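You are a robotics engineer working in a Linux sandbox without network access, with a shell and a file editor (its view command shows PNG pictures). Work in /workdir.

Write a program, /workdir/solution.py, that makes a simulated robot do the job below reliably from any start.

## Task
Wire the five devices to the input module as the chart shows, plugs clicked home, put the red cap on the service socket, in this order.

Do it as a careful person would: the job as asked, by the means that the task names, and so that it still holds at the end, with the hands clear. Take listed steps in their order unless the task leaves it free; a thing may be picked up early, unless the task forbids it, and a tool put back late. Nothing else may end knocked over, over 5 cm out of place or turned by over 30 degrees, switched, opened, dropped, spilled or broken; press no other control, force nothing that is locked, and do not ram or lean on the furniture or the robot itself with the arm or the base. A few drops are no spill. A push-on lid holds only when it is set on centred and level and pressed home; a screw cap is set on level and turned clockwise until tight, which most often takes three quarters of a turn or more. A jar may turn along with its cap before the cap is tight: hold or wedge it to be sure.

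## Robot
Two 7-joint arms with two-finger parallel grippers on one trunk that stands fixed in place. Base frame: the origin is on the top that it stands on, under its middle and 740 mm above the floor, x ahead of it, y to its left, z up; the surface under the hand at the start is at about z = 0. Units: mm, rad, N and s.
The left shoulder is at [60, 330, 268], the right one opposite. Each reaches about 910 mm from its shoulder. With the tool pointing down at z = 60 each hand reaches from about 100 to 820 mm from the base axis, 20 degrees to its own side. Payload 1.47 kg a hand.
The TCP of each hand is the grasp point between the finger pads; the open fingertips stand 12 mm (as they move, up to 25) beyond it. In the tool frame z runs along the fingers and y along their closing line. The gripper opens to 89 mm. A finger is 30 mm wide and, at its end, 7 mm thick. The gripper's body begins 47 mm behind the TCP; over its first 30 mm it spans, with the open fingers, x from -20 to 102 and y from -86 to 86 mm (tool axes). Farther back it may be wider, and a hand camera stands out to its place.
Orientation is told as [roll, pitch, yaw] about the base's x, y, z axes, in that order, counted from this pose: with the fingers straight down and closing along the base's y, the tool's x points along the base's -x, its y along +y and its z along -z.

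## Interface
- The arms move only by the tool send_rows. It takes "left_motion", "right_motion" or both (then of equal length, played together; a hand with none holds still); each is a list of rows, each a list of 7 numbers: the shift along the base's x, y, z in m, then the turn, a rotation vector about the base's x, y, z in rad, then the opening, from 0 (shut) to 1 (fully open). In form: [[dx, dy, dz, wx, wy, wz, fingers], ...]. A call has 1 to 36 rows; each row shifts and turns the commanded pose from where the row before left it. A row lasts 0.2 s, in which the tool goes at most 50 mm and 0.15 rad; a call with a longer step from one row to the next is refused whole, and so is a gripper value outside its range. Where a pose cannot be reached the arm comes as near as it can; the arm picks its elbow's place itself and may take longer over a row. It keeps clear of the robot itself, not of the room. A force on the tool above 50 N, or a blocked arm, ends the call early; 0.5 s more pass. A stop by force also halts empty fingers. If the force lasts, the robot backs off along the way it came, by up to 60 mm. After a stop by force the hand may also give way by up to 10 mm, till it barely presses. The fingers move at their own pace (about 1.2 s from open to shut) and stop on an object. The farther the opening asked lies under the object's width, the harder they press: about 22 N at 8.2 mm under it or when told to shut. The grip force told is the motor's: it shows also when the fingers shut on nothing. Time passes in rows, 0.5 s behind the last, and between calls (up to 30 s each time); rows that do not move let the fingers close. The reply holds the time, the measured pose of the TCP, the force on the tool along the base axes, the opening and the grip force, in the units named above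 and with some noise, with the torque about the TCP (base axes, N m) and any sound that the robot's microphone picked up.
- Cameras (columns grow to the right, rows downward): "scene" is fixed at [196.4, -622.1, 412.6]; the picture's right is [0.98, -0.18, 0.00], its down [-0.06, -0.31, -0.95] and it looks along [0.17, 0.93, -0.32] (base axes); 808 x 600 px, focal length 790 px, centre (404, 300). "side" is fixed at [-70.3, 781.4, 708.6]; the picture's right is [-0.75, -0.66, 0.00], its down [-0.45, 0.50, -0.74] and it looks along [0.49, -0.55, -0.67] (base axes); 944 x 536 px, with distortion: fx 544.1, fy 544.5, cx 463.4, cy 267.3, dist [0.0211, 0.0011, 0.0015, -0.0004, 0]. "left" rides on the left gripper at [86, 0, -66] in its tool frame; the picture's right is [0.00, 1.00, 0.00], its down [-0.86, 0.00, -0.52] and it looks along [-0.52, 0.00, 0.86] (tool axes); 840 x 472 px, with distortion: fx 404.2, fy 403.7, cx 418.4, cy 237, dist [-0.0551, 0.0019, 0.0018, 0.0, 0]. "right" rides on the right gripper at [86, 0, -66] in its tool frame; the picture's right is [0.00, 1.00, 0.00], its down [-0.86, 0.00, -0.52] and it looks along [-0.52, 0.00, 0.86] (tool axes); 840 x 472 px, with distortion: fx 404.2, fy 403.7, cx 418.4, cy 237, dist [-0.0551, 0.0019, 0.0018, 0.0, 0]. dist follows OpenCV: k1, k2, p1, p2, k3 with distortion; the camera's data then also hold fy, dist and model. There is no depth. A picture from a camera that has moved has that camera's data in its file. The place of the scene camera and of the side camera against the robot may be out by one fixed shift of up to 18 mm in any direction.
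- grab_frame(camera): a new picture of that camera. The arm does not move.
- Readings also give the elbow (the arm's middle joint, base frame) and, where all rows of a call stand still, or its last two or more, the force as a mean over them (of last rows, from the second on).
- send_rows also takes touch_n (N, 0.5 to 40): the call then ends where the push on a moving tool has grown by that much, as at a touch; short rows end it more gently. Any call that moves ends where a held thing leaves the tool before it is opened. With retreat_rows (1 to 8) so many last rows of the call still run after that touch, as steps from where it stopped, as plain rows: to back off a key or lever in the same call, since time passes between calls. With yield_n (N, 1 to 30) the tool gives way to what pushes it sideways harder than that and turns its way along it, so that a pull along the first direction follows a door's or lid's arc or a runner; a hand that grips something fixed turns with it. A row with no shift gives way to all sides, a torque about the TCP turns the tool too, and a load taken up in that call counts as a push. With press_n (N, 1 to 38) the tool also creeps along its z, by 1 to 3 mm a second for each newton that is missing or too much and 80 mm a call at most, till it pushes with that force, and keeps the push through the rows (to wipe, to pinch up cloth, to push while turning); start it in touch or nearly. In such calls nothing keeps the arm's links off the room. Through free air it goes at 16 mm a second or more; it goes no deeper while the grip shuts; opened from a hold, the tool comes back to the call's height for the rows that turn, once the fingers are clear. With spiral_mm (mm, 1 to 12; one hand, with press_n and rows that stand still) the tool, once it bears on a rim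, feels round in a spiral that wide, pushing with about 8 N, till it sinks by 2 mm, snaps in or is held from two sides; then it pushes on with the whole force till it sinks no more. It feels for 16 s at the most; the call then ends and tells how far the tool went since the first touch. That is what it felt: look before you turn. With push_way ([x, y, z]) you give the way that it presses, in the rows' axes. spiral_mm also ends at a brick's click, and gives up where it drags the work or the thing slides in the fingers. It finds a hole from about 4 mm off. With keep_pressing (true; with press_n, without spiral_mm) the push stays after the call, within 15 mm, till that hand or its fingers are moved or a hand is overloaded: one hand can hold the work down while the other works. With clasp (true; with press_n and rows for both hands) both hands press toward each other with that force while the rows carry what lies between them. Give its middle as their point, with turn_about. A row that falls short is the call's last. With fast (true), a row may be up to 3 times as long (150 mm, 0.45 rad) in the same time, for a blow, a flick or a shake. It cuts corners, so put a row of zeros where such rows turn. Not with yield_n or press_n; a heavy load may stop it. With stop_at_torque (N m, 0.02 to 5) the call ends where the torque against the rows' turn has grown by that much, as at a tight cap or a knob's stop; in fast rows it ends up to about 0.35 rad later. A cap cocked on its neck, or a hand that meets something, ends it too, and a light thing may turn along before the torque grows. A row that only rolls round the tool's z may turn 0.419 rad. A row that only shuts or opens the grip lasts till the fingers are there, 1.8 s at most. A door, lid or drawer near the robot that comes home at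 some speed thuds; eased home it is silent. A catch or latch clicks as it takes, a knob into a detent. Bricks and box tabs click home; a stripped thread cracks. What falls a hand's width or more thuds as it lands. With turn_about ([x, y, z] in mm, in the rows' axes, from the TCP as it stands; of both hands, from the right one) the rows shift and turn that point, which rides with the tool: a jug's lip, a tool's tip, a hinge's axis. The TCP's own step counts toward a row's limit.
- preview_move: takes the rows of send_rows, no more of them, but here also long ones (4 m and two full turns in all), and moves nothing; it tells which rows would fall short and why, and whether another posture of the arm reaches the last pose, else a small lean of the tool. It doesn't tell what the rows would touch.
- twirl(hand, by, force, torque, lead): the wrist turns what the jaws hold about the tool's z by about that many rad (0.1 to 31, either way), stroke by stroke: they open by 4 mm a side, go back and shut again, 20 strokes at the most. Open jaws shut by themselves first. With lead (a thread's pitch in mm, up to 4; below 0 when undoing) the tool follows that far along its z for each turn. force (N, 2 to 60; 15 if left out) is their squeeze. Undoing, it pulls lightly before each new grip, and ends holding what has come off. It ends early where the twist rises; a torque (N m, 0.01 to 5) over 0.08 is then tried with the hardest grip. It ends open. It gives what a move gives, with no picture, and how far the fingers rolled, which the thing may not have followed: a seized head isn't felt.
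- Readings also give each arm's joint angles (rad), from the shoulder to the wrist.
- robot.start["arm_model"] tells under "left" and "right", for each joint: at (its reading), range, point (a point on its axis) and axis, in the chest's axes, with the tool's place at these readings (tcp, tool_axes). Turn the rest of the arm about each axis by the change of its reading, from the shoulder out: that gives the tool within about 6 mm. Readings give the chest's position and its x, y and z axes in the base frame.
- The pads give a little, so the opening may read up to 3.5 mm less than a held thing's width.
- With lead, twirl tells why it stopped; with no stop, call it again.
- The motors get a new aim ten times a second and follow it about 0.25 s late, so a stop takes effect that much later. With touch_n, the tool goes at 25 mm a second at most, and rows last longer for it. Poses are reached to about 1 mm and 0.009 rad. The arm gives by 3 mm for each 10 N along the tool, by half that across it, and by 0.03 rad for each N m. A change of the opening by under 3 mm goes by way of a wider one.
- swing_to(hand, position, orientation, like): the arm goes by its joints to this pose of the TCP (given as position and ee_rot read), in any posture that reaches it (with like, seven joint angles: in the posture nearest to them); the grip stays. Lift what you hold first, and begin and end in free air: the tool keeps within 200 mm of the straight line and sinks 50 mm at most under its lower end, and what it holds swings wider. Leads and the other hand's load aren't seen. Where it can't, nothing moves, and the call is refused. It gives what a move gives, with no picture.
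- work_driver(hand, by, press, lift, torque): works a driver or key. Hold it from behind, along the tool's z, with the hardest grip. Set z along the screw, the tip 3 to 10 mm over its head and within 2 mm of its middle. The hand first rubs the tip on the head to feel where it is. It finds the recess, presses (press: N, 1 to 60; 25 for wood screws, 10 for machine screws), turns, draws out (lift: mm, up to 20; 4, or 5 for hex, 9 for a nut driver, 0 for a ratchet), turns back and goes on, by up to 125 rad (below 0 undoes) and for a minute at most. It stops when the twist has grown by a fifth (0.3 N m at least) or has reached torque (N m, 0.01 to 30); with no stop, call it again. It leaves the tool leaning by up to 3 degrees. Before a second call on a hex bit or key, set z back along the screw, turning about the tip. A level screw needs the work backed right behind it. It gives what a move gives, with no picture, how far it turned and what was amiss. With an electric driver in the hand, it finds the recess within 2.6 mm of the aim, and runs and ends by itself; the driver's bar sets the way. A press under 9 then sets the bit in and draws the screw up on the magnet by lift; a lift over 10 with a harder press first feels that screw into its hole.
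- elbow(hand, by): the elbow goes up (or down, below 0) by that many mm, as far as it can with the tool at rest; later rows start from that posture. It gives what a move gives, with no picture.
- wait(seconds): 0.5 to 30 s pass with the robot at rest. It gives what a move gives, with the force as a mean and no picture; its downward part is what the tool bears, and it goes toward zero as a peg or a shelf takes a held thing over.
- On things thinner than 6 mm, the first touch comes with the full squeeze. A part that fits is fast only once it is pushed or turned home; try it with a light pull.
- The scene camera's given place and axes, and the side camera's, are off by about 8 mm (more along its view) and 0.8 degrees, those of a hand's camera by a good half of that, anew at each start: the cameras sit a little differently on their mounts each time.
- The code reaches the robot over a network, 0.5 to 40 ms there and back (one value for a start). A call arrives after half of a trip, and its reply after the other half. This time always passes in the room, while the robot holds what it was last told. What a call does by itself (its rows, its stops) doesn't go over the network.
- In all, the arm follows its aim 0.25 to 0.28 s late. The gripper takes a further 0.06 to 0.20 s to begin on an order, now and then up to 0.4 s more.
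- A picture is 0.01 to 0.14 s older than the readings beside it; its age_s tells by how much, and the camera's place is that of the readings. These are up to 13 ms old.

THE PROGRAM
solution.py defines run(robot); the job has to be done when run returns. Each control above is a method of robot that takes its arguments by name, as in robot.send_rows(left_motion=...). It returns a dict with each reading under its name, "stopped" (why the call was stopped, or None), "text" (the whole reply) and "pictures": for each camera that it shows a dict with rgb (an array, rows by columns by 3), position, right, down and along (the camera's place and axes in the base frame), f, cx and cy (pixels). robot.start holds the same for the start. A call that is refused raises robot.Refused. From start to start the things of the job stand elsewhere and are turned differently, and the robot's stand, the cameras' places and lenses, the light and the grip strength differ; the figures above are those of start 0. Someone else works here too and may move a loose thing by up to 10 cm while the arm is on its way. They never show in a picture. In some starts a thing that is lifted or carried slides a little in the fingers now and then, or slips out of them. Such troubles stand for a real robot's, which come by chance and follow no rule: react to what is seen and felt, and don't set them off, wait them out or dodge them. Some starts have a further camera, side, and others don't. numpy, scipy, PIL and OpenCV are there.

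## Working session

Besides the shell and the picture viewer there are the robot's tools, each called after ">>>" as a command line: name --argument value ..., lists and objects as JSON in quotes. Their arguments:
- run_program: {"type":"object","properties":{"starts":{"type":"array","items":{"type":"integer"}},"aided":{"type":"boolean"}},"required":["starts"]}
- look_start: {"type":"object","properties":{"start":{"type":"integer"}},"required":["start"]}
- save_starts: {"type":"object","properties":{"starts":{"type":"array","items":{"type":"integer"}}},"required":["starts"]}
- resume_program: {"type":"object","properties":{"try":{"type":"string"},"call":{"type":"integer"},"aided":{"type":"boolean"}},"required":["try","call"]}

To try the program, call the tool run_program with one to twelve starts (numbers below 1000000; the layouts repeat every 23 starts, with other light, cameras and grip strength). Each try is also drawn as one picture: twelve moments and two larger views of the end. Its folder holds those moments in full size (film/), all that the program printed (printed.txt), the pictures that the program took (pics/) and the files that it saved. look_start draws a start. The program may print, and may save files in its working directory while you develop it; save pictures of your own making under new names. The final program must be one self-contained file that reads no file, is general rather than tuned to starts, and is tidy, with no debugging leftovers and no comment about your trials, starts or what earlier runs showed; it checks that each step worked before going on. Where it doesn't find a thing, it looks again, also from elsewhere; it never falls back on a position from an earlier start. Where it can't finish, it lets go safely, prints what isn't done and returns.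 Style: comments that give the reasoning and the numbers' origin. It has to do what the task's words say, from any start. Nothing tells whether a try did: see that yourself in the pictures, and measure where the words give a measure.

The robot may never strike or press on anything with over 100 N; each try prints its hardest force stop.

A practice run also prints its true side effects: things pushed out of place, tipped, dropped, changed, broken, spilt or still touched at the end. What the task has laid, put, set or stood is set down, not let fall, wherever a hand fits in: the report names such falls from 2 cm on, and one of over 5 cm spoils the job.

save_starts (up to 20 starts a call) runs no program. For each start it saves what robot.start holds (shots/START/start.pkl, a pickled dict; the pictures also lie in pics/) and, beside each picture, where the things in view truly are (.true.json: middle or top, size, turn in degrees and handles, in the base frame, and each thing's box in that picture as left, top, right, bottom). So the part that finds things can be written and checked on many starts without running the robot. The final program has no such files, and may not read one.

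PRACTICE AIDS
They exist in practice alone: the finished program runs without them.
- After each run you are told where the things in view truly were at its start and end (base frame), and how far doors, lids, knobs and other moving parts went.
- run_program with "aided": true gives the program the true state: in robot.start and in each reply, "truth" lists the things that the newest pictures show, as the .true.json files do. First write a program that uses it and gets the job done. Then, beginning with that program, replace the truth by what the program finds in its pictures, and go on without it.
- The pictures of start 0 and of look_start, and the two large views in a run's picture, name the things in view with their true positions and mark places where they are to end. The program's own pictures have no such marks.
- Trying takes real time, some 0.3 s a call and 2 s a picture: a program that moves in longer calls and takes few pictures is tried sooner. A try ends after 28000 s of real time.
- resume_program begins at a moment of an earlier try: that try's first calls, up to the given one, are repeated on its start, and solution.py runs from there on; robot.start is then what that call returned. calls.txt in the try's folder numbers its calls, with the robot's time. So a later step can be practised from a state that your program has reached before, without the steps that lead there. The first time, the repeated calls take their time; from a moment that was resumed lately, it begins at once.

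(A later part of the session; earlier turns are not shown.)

View /tmp/endA.png

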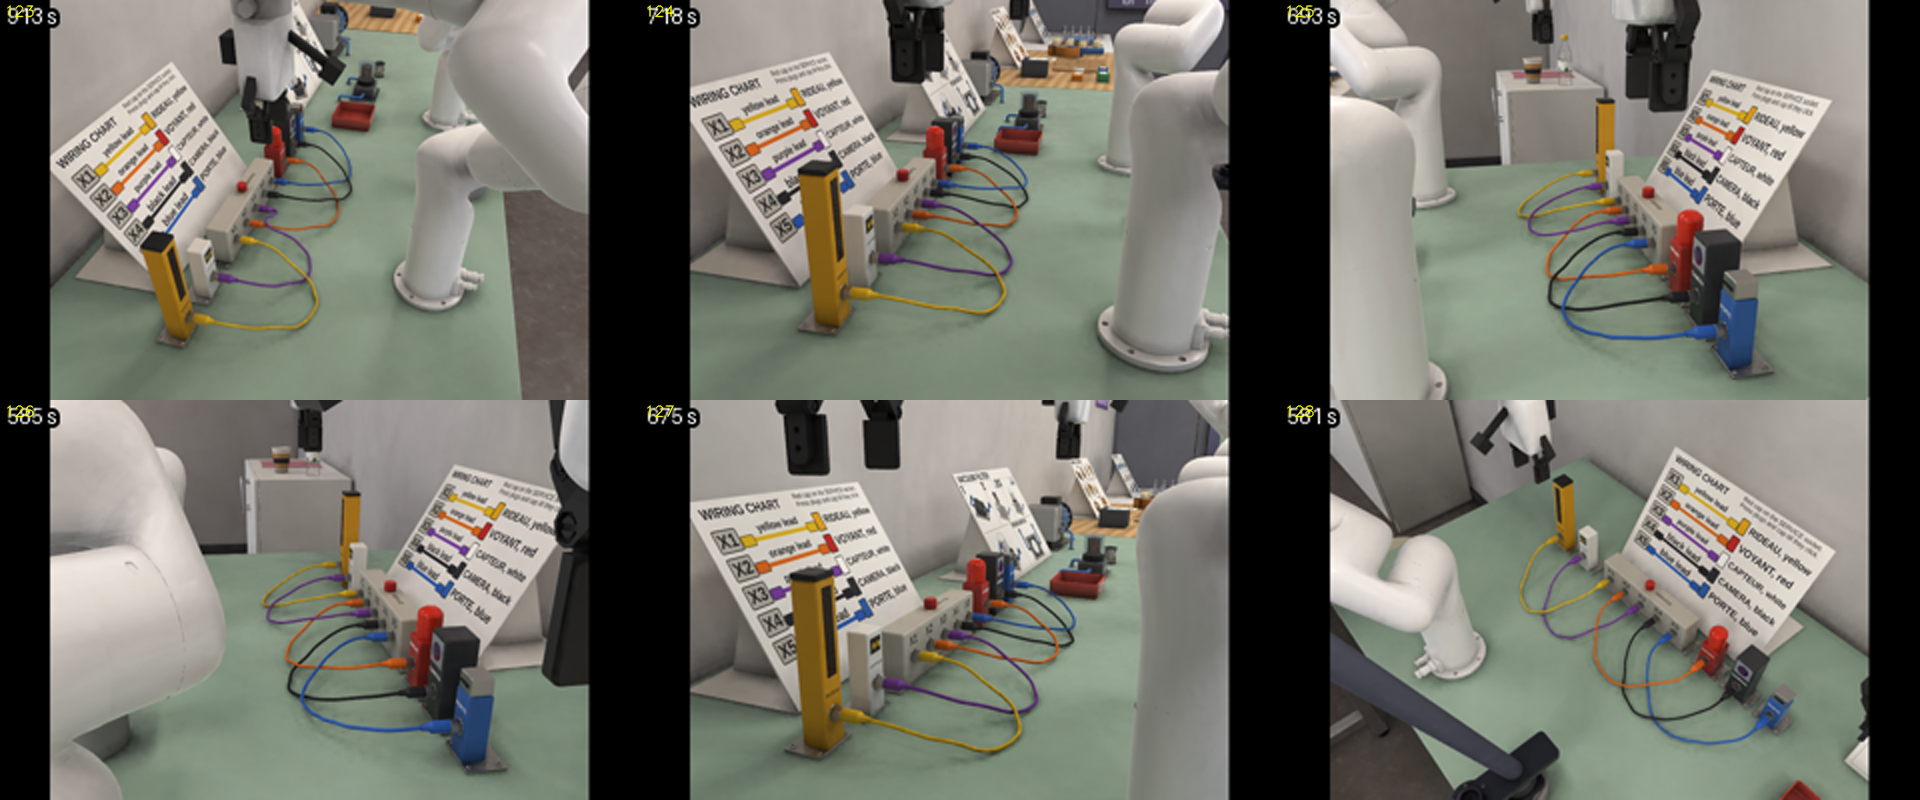

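```bash
cd /workdir && sed -n 520,1010p solution.py
```

```text
    def merit(guesses, probe):
        # One picture cannot tell a plug that stands out from one that sags; a plug that is home does neither.
        return match(guesses, probe) - np.abs(guesses) @ (0.003, 0.006, 0.006)

    coarse = box_corners(range(-2, 12), range(-3, 16, 3), range(-6, 7, 3))
    best = climb(merit, coarse[merit(coarse, 1.2).argmax()], (1.5, 2, 2))
    return best[0] if match(best[None], 1.2)[0] > 0.3 else np.inf


# ---------------------------------------------------------------- cables

TRACE_STEP = 6.0


def showing(views, lead, points):
    """How much each point has the lead's colour, as a mean over the pictures that show it."""
    open_to = np.array([view.sample(view.open_table, points) for view in views])
    colours = np.array([view.sample(view.colours[lead], points) for view in views])
    return (open_to * colours).sum(0) / np.maximum(open_to.sum(0), 1)


def trace_cable(views, lead, plug):
    """Points along the half of the cable behind this plug, from a beam search for its colour."""
    bends, rises = np.array(list(itertools.product(range(-24, 25, 6), (-3, -1.5, 0, 1.5, 3)))).T
    paths, headings, merits = plug.at(TAIL)[None, None], np.array([plug.heading + 180]), np.zeros(1)
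    for _ in range(int(CABLE_LENGTH / 2 / TRACE_STEP)):
        turned = headings[:, None] + bends
        points = paths[:, -1, None] + TRACE_STEP * pointing(turned, 0) + rises[:, None] * UP
        points[..., 2] = np.maximum(points[..., 2], CABLE_R)
        aside = 1.3 * pointing(turned + 90, 0)
        # Both flanks should have the colour; a cable bends and rises little, and tends to the table.
        gains = (merits[:, None] + sum(showing(views, lead, points + side * aside) for side in (-1, 1)) / 2
                 - (bends / 45) ** 2 - 0.03 * np.abs(rises) - 0.004 * points[..., 2]).ravel()
        points, turned, order = points.reshape(-1, 3), turned.ravel(), np.argsort(-gains)[:600]
        unlike = np.unique(np.c_[points[order] / 1.5, turned[order] / 6].round(), axis=0, return_index=True)[1]
        best = order[np.sort(unlike)[:80]]
        paths = np.concatenate([paths[best // len(bends)], points[best, None]], 1)
        headings, merits = turned[best], gains[best]
    return paths[0]


def find_covers(views, lead, plug):
    """For each lead that lies over this plug's body or cable, how far behind the tail it first does."""
    line = np.vstack([plug.centre, plug.cable])
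    knots = np.r_[TAIL, TRACE_STEP * np.arange(len(plug.cable))]
    run = np.arange(TAIL, knots[-1])
    points = np.stack([np.interp(run, knots, column) for column in line.T], 1)
    covers = {}
    for other in set(CHART) - {lead}:
        places = []
        for view in views:
            hidden = view.sample((view.colours[other] - view.colours[lead]) * view.open_table, points)
            # Where the trace has lost the cable, its own colour does not come back on both sides.
            own = view.sample(view.colours[lead], points) > 0.5
            between = (np.cumsum(own) > 0) & (np.cumsum(own[::-1])[::-1] > 3)
            places += run[between & (np.convolve(hidden, np.ones(3) / 3, "same") > 0.4)][:1].tolist()
        if len(places) >= min(len(views), 2):
            covers[other] = np.median(places)
    return covers


def clutter(views, leads, points):
    """How sure it is that one of these leads passes through each point: all views must agree."""
    open_to = np.array([view.sample(view.open_table, points) for view in views])
    shown = [np.array([view.sample(view.colours[lead], points) for view in views]) for lead in leads]
    return np.max([np.maximum(colour, 1 - open_to).min(0) for colour in shown], 0) * open_to.max(0)


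# ---------------------------------------------------------------- the cap

def cap_match(view, centres, axes, probe):
    """How well the red in the picture ends on the outline of a cap in each of these poses."""
    toward = unit(view.eye - centres)
    first = unit(np.cross(toward, (0.9, 0.1, -0.4)))
    angles = np.radians(np.arange(0, 360, 12))[:, None]
    outward = np.cos(angles) * first[:, None] + np.sin(angles) * np.cross(toward, first)[:, None]
    along = (outward * axes[:, None]).sum(2, keepdims=True)
    # In each direction the outline is made by the cylinder's point that lies farthest out.
    points = (centres[:, None] + CAP_HEIGHT / 2 * np.clip(20 * along, -1, 1) * axes[:, None]
              + CAP_R * unit(outward - 0.999 * along * axes[:, None]))
    inside, outside = (view.sample(view.colours["red"], points + way * probe * outward) for way in (-1, 1))
    return (inside - outside).mean(1)


def fit_cap(views, guess, firm=(0, 0, 0.01), spin=0.0):
    """The pose near the guess that agrees best with the pictures.

    firm is what each mm away from the guess costs along x, y and z, and spin is about how many
    degrees its heading may be off. The outline is too round to tell a lean.
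    """
    def axes(changes):
        return Rotation.from_rotvec(np.radians(changes[:, 3:]) * UP).apply(guess.axis)

    def match(changes, probe):
        return np.mean([cap_match(view, guess.centre + changes[:, :3], axes(changes), probe) for view in views], 0)

    def merit(changes, probe):
        return match(changes, probe) - np.abs(changes) @ (*firm, 0.002)

    change = climb(merit, np.zeros(4), (2.5, 2, 2.5, spin), 12)[None]
    return Plug(guess.centre + change[0, :3], axes(change)[0], match(change, 1.3)[0])


def on_its_side(cap):
    return abs(cap.pitch) < 45


def tell_ends(views, cap):
    """The same cap with its axis toward the closed end."""
    view = max(views, key=lambda view: abs(unit(view.eye - cap.centre) @ cap.axis) * view.shows(cap.centre))
    near = cap.axis * np.sign((view.eye - cap.centre) @ cap.axis)
    first = unit(np.cross(near, (0.5, 0.5, 0.7)))
    angles = np.radians(np.arange(0, 360, 15))[:, None]
    around = np.cos(angles) * first + np.sin(angles) * np.cross(near, first)
    inside, rim = (np.median(view.sample(view.grey, cap.centre + CAP_HEIGHT / 2 * near + radius * around))
                   for radius in (4.5, 7.6))
    # The closed end is evenly lit, while the hollow has 0.5 to 0.8 of its rim's brightness.
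    return Plug(cap.centre, near if inside > 0.87 * rim else -near, cap.score)


def find_cap(views):
    """The cap on the bench, or None: a red spot with no more red around it, unlike the tray."""
    # It can roll past the row's ends, but red that shows behind the row belongs to the row.
    free = (BENCH_X[:, None] < 10) | (BENCH_Y < min(SOCKET_Y.values()) - 35) | (BENCH_Y > max(SOCKET_Y.values()) + 35)
    best = None
    for view in views:
        red = from_above(view, "red", CAP_HEIGHT / 2)
        for row, column in peaks((disc_mean(red, 9) - disc_mean(red, 26)) * free, 0.45, 15)[:4]:
            spot = np.array([BENCH_X[row], BENCH_Y[column], CAP_HEIGHT / 2])
            seeing = [other for other in views if other.shows_well(spot)] or [view]
            firm = (0, 0, 0.01 if len(seeing) > 1 else 0.05)
            caps = [fit_cap(seeing, Plug(spot, UP), firm)]
            if 0.35 < caps[0].score < 0.85:  # a middling match: it may lie on its side
                caps += [fit_cap(seeing, Plug(view.slide_to_height(spot, CAP_R), pointing(heading, 0)), firm, 12)
                         for heading in range(0, 180, 45)]
            cap = max(caps, key=lambda cap: cap.score + 0.03 * cap.axis[2])
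            if cap.score > (best.score if best else 0.55):
                best = tell_ends(seeing, cap)
    return best
# ---------------------------------------------------------------- the order of the plugs
#
# The leads are light and stiff, and a seated plug pops out when some 5 N bear on its tail. So the
# order matters: a wired cable hangs over what lies before its socket, a lead that is lifted drags
# the one on top of it, and a plug carried over the lead on top of its own twists the two together.
# Where no order avoids that, a plug is first staged: laid down before its own socket.

LYING, STAGED, WIRED = range(3)
LANE_X = -85.0  # plugs travel sideways with their middle here, the nose 10 mm behind wired tails
ALONG_PLUG = np.array([[NOSE], [14], [0], [-14]])


def staged(socket):
    return Plug(np.array([-80.0, SOCKET_Y[socket], NUT_R]), AHEAD)


def lead_course(first, second):
    """The lead from nose to nose, seen from above: a Bezier curve as long as the cable."""
    t = np.linspace(0, 1, 48)[:, None]
    handles = np.arange(10.0, 300, 5)[:, None, None]
    a, b = first.at(TAIL), second.at(TAIL)
    curves = ((1 - t) ** 3 * a + 3 * (1 - t) ** 2 * t * (a - handles * first.axis)
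              + 3 * (1 - t) * t ** 2 * (b - handles * second.axis) + t ** 3 * b)
    lengths = np.linalg.norm(np.diff(curves, axis=1), axis=2).sum(1)
    cable = curves[np.abs(lengths - CABLE_LENGTH).argmin()]
    return np.vstack([first.at(ALONG_PLUG), cable, second.at(ALONG_PLUG[::-1])])[:, :2]


def crossings(line, other):
    """Where along a polyline, from 0 to 1, another one crosses it."""
    line, other = line @ (1, 1j), other @ (1, 1j)
    side = lambda a, b: ((b[None] - a[:-1, None]) * np.diff(a).conj()[:, None]).imag > 0
    first, second = side(line, other), side(other, line)
    crossed = (first[:, 1:] != first[:, :-1]) & (second[:, 1:] != second[:, :-1]).T
    return np.nonzero(crossed)[0] / (len(line) - 1)


def finger_cost(plug, course, wired):
    """How badly another lead, with these ends wired, is in the way of fingers that take this plug."""
    offset = course - plug.at(-6)[:2]
    along = unit(plug.axis[:2])
    # The open fingers cover 34 x 44 mm of the table; at the height of a socket they are wider.
    inside = np.minimum(17 - np.abs(offset @ along), 22 - np.abs(offset @ (-along[1], along[0])))
    run = np.concatenate([[0], np.cumsum(np.linalg.norm(np.diff(course, axis=0), axis=1))])
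    from_end = np.array([run, run[-1] - run])
    on_plug, from_socket = from_end.min(0) < 50, np.where(np.array(wired)[:, None], from_end, np.inf).min(0)
    inside += np.where(on_plug, NUT_R, CABLE_R) + 8 * ramp(from_socket, 110, 60)
    weight = 3 + 5 * np.maximum(on_plug, ramp(from_socket, 230, 130)) + 8 * ramp(from_socket, 90, 60)
    return (weight * ramp(inside, -10, 8) ** 2).max()


def carry_path(start, goal):
    return np.array([start.centre[:2], (LANE_X, start.centre[1]), (LANE_X, goal.centre[1]), goal.centre[:2]])


def plan_moves(plugs, wired):
    """For each move (socket, STAGED or WIRED) that can come next, the least cost of the whole job.

    plugs gives for every socket the plug meant for it. This is dynamic programming over the
    3^10 states of the ten plugs. The costs rank the risks: 2.5 for handling a plug once more,
    about 3 for disturbing a loose cable, 8 and more for bearing on a plug or on a wired cable.
    """
    sockets = [socket for pair in CHART.values() for socket in pair]
    leads = list(CHART)
    poses = [(plugs[socket], staged(socket), seated(socket)) for socket in sockets]
    now = [WIRED if socket in wired else LYING for socket in sockets]
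    pairs = list(itertools.product(range(3), repeat=2))
    courses = [{(a, b): lead_course(poses[2 * k][a], poses[2 * k + 1][b]) for a, b in pairs} for k in range(5)]

    @functools.cache
    def crossed(end, state, mate, j, other):
        """Where lead j crosses this end's lead, from 0 at this end to 1 at its mate."""
        k, second = divmod(end, 2)
        own = courses[k][mate, state][::-1] if second else courses[k][state, mate]
        return crossings(own, courses[j][other])

    def burial(end, mate, j, other):
        """How near its plug lead j lies over an end that has not been moved, from 0 (not at all) to 1."""
        covers, at_present = poses[end][LYING].covers, (now[2 * j], now[2 * j + 1])
        nearness = lambda mate, other: ramp(crossed(end, LYING, mate, j, other).min(initial=1), 0.6, 0.1)
        if other == at_present:
            return ramp(covers.get(leads[j], np.inf), 220, 20)
        # What is moved comes to lie on top, unless this end is on top of it already.
        return nearness(mate, other) * (leads[j] in covers or nearness(now[end ^ 1], at_present) == 0)

    @functools.cache
    def in_the_way(end, state, j, other):
        return finger_cost(poses[end][state], courses[j][other], [mode == WIRED for mode in other])

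    def spread(table, ends):
        """A table over the states of some plugs, shaped to broadcast over those of all ten."""
        return table.transpose(np.argsort(ends)).reshape([3 if end in ends else 1 for end in range(10)])

    def move_cost(end, start, goal):
        beside = [finger_cost(poses[end][start], mate.at(ALONG_PLUG)[:, :2], (False, False)) for mate in poses[end ^ 1]]
        total = spread(np.float32(beside) + 2.5 * (goal == STAGED), (end ^ 1,))
        path = carry_path(poses[end][start], poses[end][goal])
        for j in set(range(5)) - {end // 2}:
            table = np.zeros((3, 3, 3), np.float32)
            for other in pairs:
                passes = len(crossings(path, courses[j][other])) > 0
                fingers = in_the_way(end, start, j, other) + (goal == STAGED) * in_the_way(end, goal, j, other)
                for mate in range(3):
                    over = passes or len(crossed(end, goal, mate, j, other)) > len(crossed(end, start, mate, j, other))
                    buried = burial(end, mate, j, other) * (start == LYING)
                    twists, drags = 7 * over * np.sqrt(buried), 3 * buried ** 2 * (other != (WIRED, WIRED))
                    table[(mate, *other)] = fingers + 1.5 * over + twists + drags
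            total = total + spread(table, (end ^ 1, 2 * j, 2 * j + 1))
        return total

    moves = {(end, start, goal): move_cost(end, start, goal) for end in range(10) if sockets[end] not in wired
             for start, goal in itertools.combinations(range(3), 2)}
    where = lambda end, state: (slice(None),) * end + (slice(state, state + 1),)
    remaining = np.full((3,) * 10, np.inf, np.float32)
    remaining[(WIRED,) * 10] = 0
    for _ in range(20):  # no plan has more moves
        for (end, start, goal), cost in moves.items():
            here = remaining[where(end, start)]
            np.minimum(here, cost + remaining[where(end, goal)], out=here)
    at = lambda end, state: (*now[:end], state, *now[end + 1:])
    return {(sockets[end], goal): float(cost[at(end, 0)] + remaining[at(end, goal)])
            for (end, start, goal), cost in moves.items() if start == LYING}


# ---------------------------------------------------------------- the hands

FULL_GAP = 88.7
TOOL_DOWN = np.diag([-1.0, 1.0, -1.0])  # the tool's axes where its orientation reads zero
TRAVEL_Z = 175.0  # before the station nothing but the arms is nearly this high

# The last joint cannot pass the place where the hand heads the way of the forearm. So an arm has
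# two postures, with the elbow outside or inside the hand, and changes between them by a swing.
# Each has: joint angles (the same for both arms), a resting place and the span of y that it serves
# well, both in the base frame with y counted toward the arm's own side.
POSTURES = {
    "inward": ((0.9, -0.99, -0.62, 2.31, -0.51, 1.7, -2.69), (330, 380, 330), (-130, 380)),
    "outward": ((-0.95, -0.66, 0.16, 2.31, 0.1, 1.48, 2.32), (280, 520, 330), (330, 620)),
}
# The elbow is folded as far as it goes when the wrist, 247 mm behind the TCP in the arm's model, is
# 215 mm from the shoulder. To come nearer still, the arm drops its elbow toward the table.
LEFT_SHOULDER, WRIST_BEHIND, LEAST_FOLD = np.array([60.0, 330, 268]), 247.0, 212.0


@dataclass
class Pose:
    """The TCP and the tool's axes, as columns."""
    tcp: np.ndarray
    axes: np.ndarray

    def moved(self, shift):
        return Pose(self.tcp + shift, self.axes)

    def at_height(self, z):
        return self.moved((z - self.tcp[2]) * UP)

    def to_tool(self, thing):
        return Plug((thing.centre - self.tcp) @ self.axes, thing.axis @ self.axes)

    def from_tool(self, thing):
        return Plug(self.tcp + self.axes @ thing.centre, self.axes @ thing.axis)


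def aim(x, y, z, tilt=0, heading=0, roll=0):
    """A pose with the camera behind the fingers; with a tilt these point ahead as well as down."""
    return Pose(np.array([x, y, z], float), turn(UP, heading) @ turn(AHEAD, roll) @ turn(LEFT, -tilt) @ TOOL_DOWN)


def by_its_ends(grip):
    """Whether a thing, given in the tool's frame, lies along the line on which the fingers close."""
    return abs(grip.axis[1]) > 0.7


def heard(reply, sound):
    """How often the microphone picked up this sound during a call."""
    return sum(line.count(sound) for line in reply["text"].splitlines() if line.startswith("heard"))


class Hand:
    """One arm with its gripper and camera, addressed in the station's frame."""

    def __init__(self, robot, name):
        self.robot, self.name = robot, name
        self.side = 1 if name == "left" else -1
        self.reply = robot.start
        self.gap = FULL_GAP
        self.width = 0.0  # of the thing that the fingers were last to take
        self.calibration = np.zeros(10)
        self.miss = np.zeros(3)  # by how much the last move missed its end
        self.pops = []  # where the hand was when a latch was heard to let go

    def call(self, control, **arguments):
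        """Use a control of the robot, keep its readings and listen for latches."""
        self.reply = getattr(self.robot, control)(**arguments)
        self.pops += [self.pose.tcp] * heard(self.reply, "pop")
        return self.reply

    def reading(self, what):
        return np.array(self.reply[f"{self.name}_{what}"], float)

    @property
    def to_base(self):
        return turn(UP, self.calibration[9])

    def from_base(self, pose):
        return Pose((pose.tcp - self.calibration[6:9]) @ self.to_base, self.to_base.T @ pose.axes)

    @property
    def pose(self):
        axes = Rotation.from_euler("xyz", self.reading("ee_rot")).as_matrix() @ TOOL_DOWN
        return self.from_base(Pose(self.reading("position"), axes))

    @property
    def force(self):
        return self.reading("wrist_force") @ self.to_base

    @property
    def posture(self):
        return "inward" if self.reading("joint angles")[6] < 0 else "outward"

    def holds(self):
        """Whether the shut fingers stand as they do on that thing."""
        return self.width - 2 < self.reading("opening") < self.width + 2.5

    def between_pads(self, thing):
        """A thing that the fingers have just shut on, in the tool's frame; the pads have lined it up."""
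        grip = self.pose.to_tool(thing)
        return Plug(grip.centre * (1, 0, 1), unit(grip.axis * ((0, 1, 0) if by_its_ends(grip) else (1, 0, 1))))

    def own_side(self, y):
        """A y of the station as the distance from the robot's middle toward this arm's side."""
        return self.side * (y + self.calibration[7])

    def rows(self, way, step, swing):
        """Rows from the measured pose through the way's poses; so errors do not add up.

        Half of a miss is play in the joints, which the next move takes up by itself.
        """
        rows, here = [], self.pose.moved(-self.miss / 2)
        for there in way:
            shift = self.to_base @ (there.tcp - here.tcp)
            spin = self.to_base @ Rotation.from_matrix(there.axes @ here.axes.T).as_rotvec()
            count = int(max(np.linalg.norm(shift) / step, np.linalg.norm(spin) / swing)) + 1
            rows += [[*(shift / count / 1000).tolist(), *(spin / count).tolist(), self.gap / FULL_GAP]] * count
            here = there
        return rows

    def fold(self, *way):
        """The least distance of the wrist from its shoulder on the way through these poses."""
        wrists = np.array([pose.tcp - WRIST_BEHIND * pose.axes[:, 2] for pose in (*way, way[-1])])
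        between = np.linspace(wrists[:-1], wrists[1:], 12) @ self.to_base.T + self.calibration[6:9]
        return np.linalg.norm(between - LEFT_SHOULDER * (1, self.side, 1), axis=2).min()

    def reaches(self, *way):
        if self.fold(*way) < LEAST_FOLD:
            return False
        preview = self.robot.preview_move(**{f"{self.name}_motion": self.rows(way, 1000, 4)})
        return "fall short" not in preview["text"]

    def move(self, *way, gap=None, step=45, settle=2, **feel):
        """Go through these poses, then stand still for some rows. Only a touch may end it early.

        A long move misses its end by some 1.5 mm in each direction, a short one by half of that.
        """
        if way and self.fold(self.pose, *way) < min(LEAST_FOLD - 10, self.fold(self.pose) - 2):
            raise OutOfReach(f"the {self.name} hand would come too near its shoulder")
        if gap is not None:
            self.gap = gap
        rows = self.rows(way, step, 0.14) + [[0] * 6 + [self.gap / FULL_GAP]] * settle
        self.miss = np.zeros(3)
        for first in range(0, len(rows), 36):
            stopped = self.call("send_rows", **{f"{self.name}_motion": rows[first:first + 36]}, **feel)["stopped"]
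            if stopped and feel and "passed its limit" not in stopped and "left the tool" not in stopped:
                break
            if stopped:
                raise Trouble(stopped)
        if way:
            miss = self.pose.tcp - way[-1].tcp
            if "out of reach" in self.reply["text"] and np.linalg.norm(miss) > 4:
                raise OutOfReach(f"the {self.name} arm fell short")
            if settle and not stopped:
                self.miss = np.clip(miss, -4, 4)
        return self.reply

    def travel(self, goal, **options):
        """Go to a pose by way of the travelling height."""
        here = self.pose
        if np.linalg.norm(goal.tcp[:2] - here.tcp[:2]) < 40:
            return self.move(goal, **options)
        way = [pose.at_height(TRAVEL_Z) for pose in (here, goal) if pose.tcp[2] < TRAVEL_Z - 10]
        return self.move(*way, goal, **options)

    def resting_place(self, posture):
        x, y, z = POSTURES[posture][1]
        return aim(x, self.side * y, z)

    def swing(self, posture):
        self.miss = np.zeros(3)
        self.call("swing_to", hand=self.name, position=self.resting_place(posture).tcp.tolist(),
                  orientation=[0, 0, 0], like=list(POSTURES[posture][0]))

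    def park(self):
        place = self.from_base(self.resting_place(self.posture))
        if np.linalg.norm(self.pose.tcp - place.tcp) > 20:
            try:
                self.travel(place, settle=0)
            except OutOfReach:
                # A swing may stray by 200 mm and sink by 50, so it starts above the tallest device.
                with contextlib.suppress(OutOfReach):
                    self.move(self.pose.at_height(place.tcp[2]), settle=0)
                self.swing(self.posture)

    def take_posture(self, posture):
        """Park with this posture's very joint angles; the elbow drifts in use, up to the joints' ends."""
        self.park()
        if np.abs(self.reading("joint angles") - POSTURES[posture][0]).max() > 0.25:
            self.swing(posture)

    def look(self):
        picture = self.robot.grab_frame(camera=self.name)["pictures"][self.name]
        return View(picture, float(self.reading("opening")), self.calibration)

    def look_down(self, x, ys, z=TRAVEL_Z, tilt=-18, gap=FULL_GAP):
        """Pictures of the bench from above these places, or from as near as the posture allows."""
        low, high = POSTURES[self.posture][2]
        own = self.own_side(np.array(ys, float))
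        # Closer than 300 mm ahead of the base the wrist meets its own shoulder, and nearer than
        # 75 mm to the faces the gripper's back would stand over the tallest device.
        x = np.clip(x, -130, -75)
        ys = np.array(ys) + self.side * (max(low - 70 - own.min(), 0) + min(high + 50 - own.max(), 0))
        views = []
        for y in sorted(ys, key=lambda y: abs(y - self.pose.tcp[1])):
            with contextlib.suppress(OutOfReach):
                self.travel(aim(x, y, z, tilt), gap=gap)
            views.append(self.look())
        return views

    def calibrate(self, station):
        """Find the sockets, given a rough place of the station, and fit the camera's mount to them.

        Turning and tilting the hand between the pictures tells the mount's errors from the station's.
        """
        self.calibration[6:10] = station
        middle = self.side * np.clip(self.own_side(self.side * 60), -30, 170) - station[1]
        for x, aside, z in ((-160, 0, 200), (-150, -110, 220), (-150, 110, 220), (-130, -220, 260)):
            self.travel(aim(x, middle + self.side * aside, z, 22), gap=0)
            view = self.look()
            row = match_socket_row(view)
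            if row:
                break
        else:
            raise Trouble(f"the {self.name} camera does not find the sockets")
        self.calibration[6:9] += self.to_base @ row[0]
```

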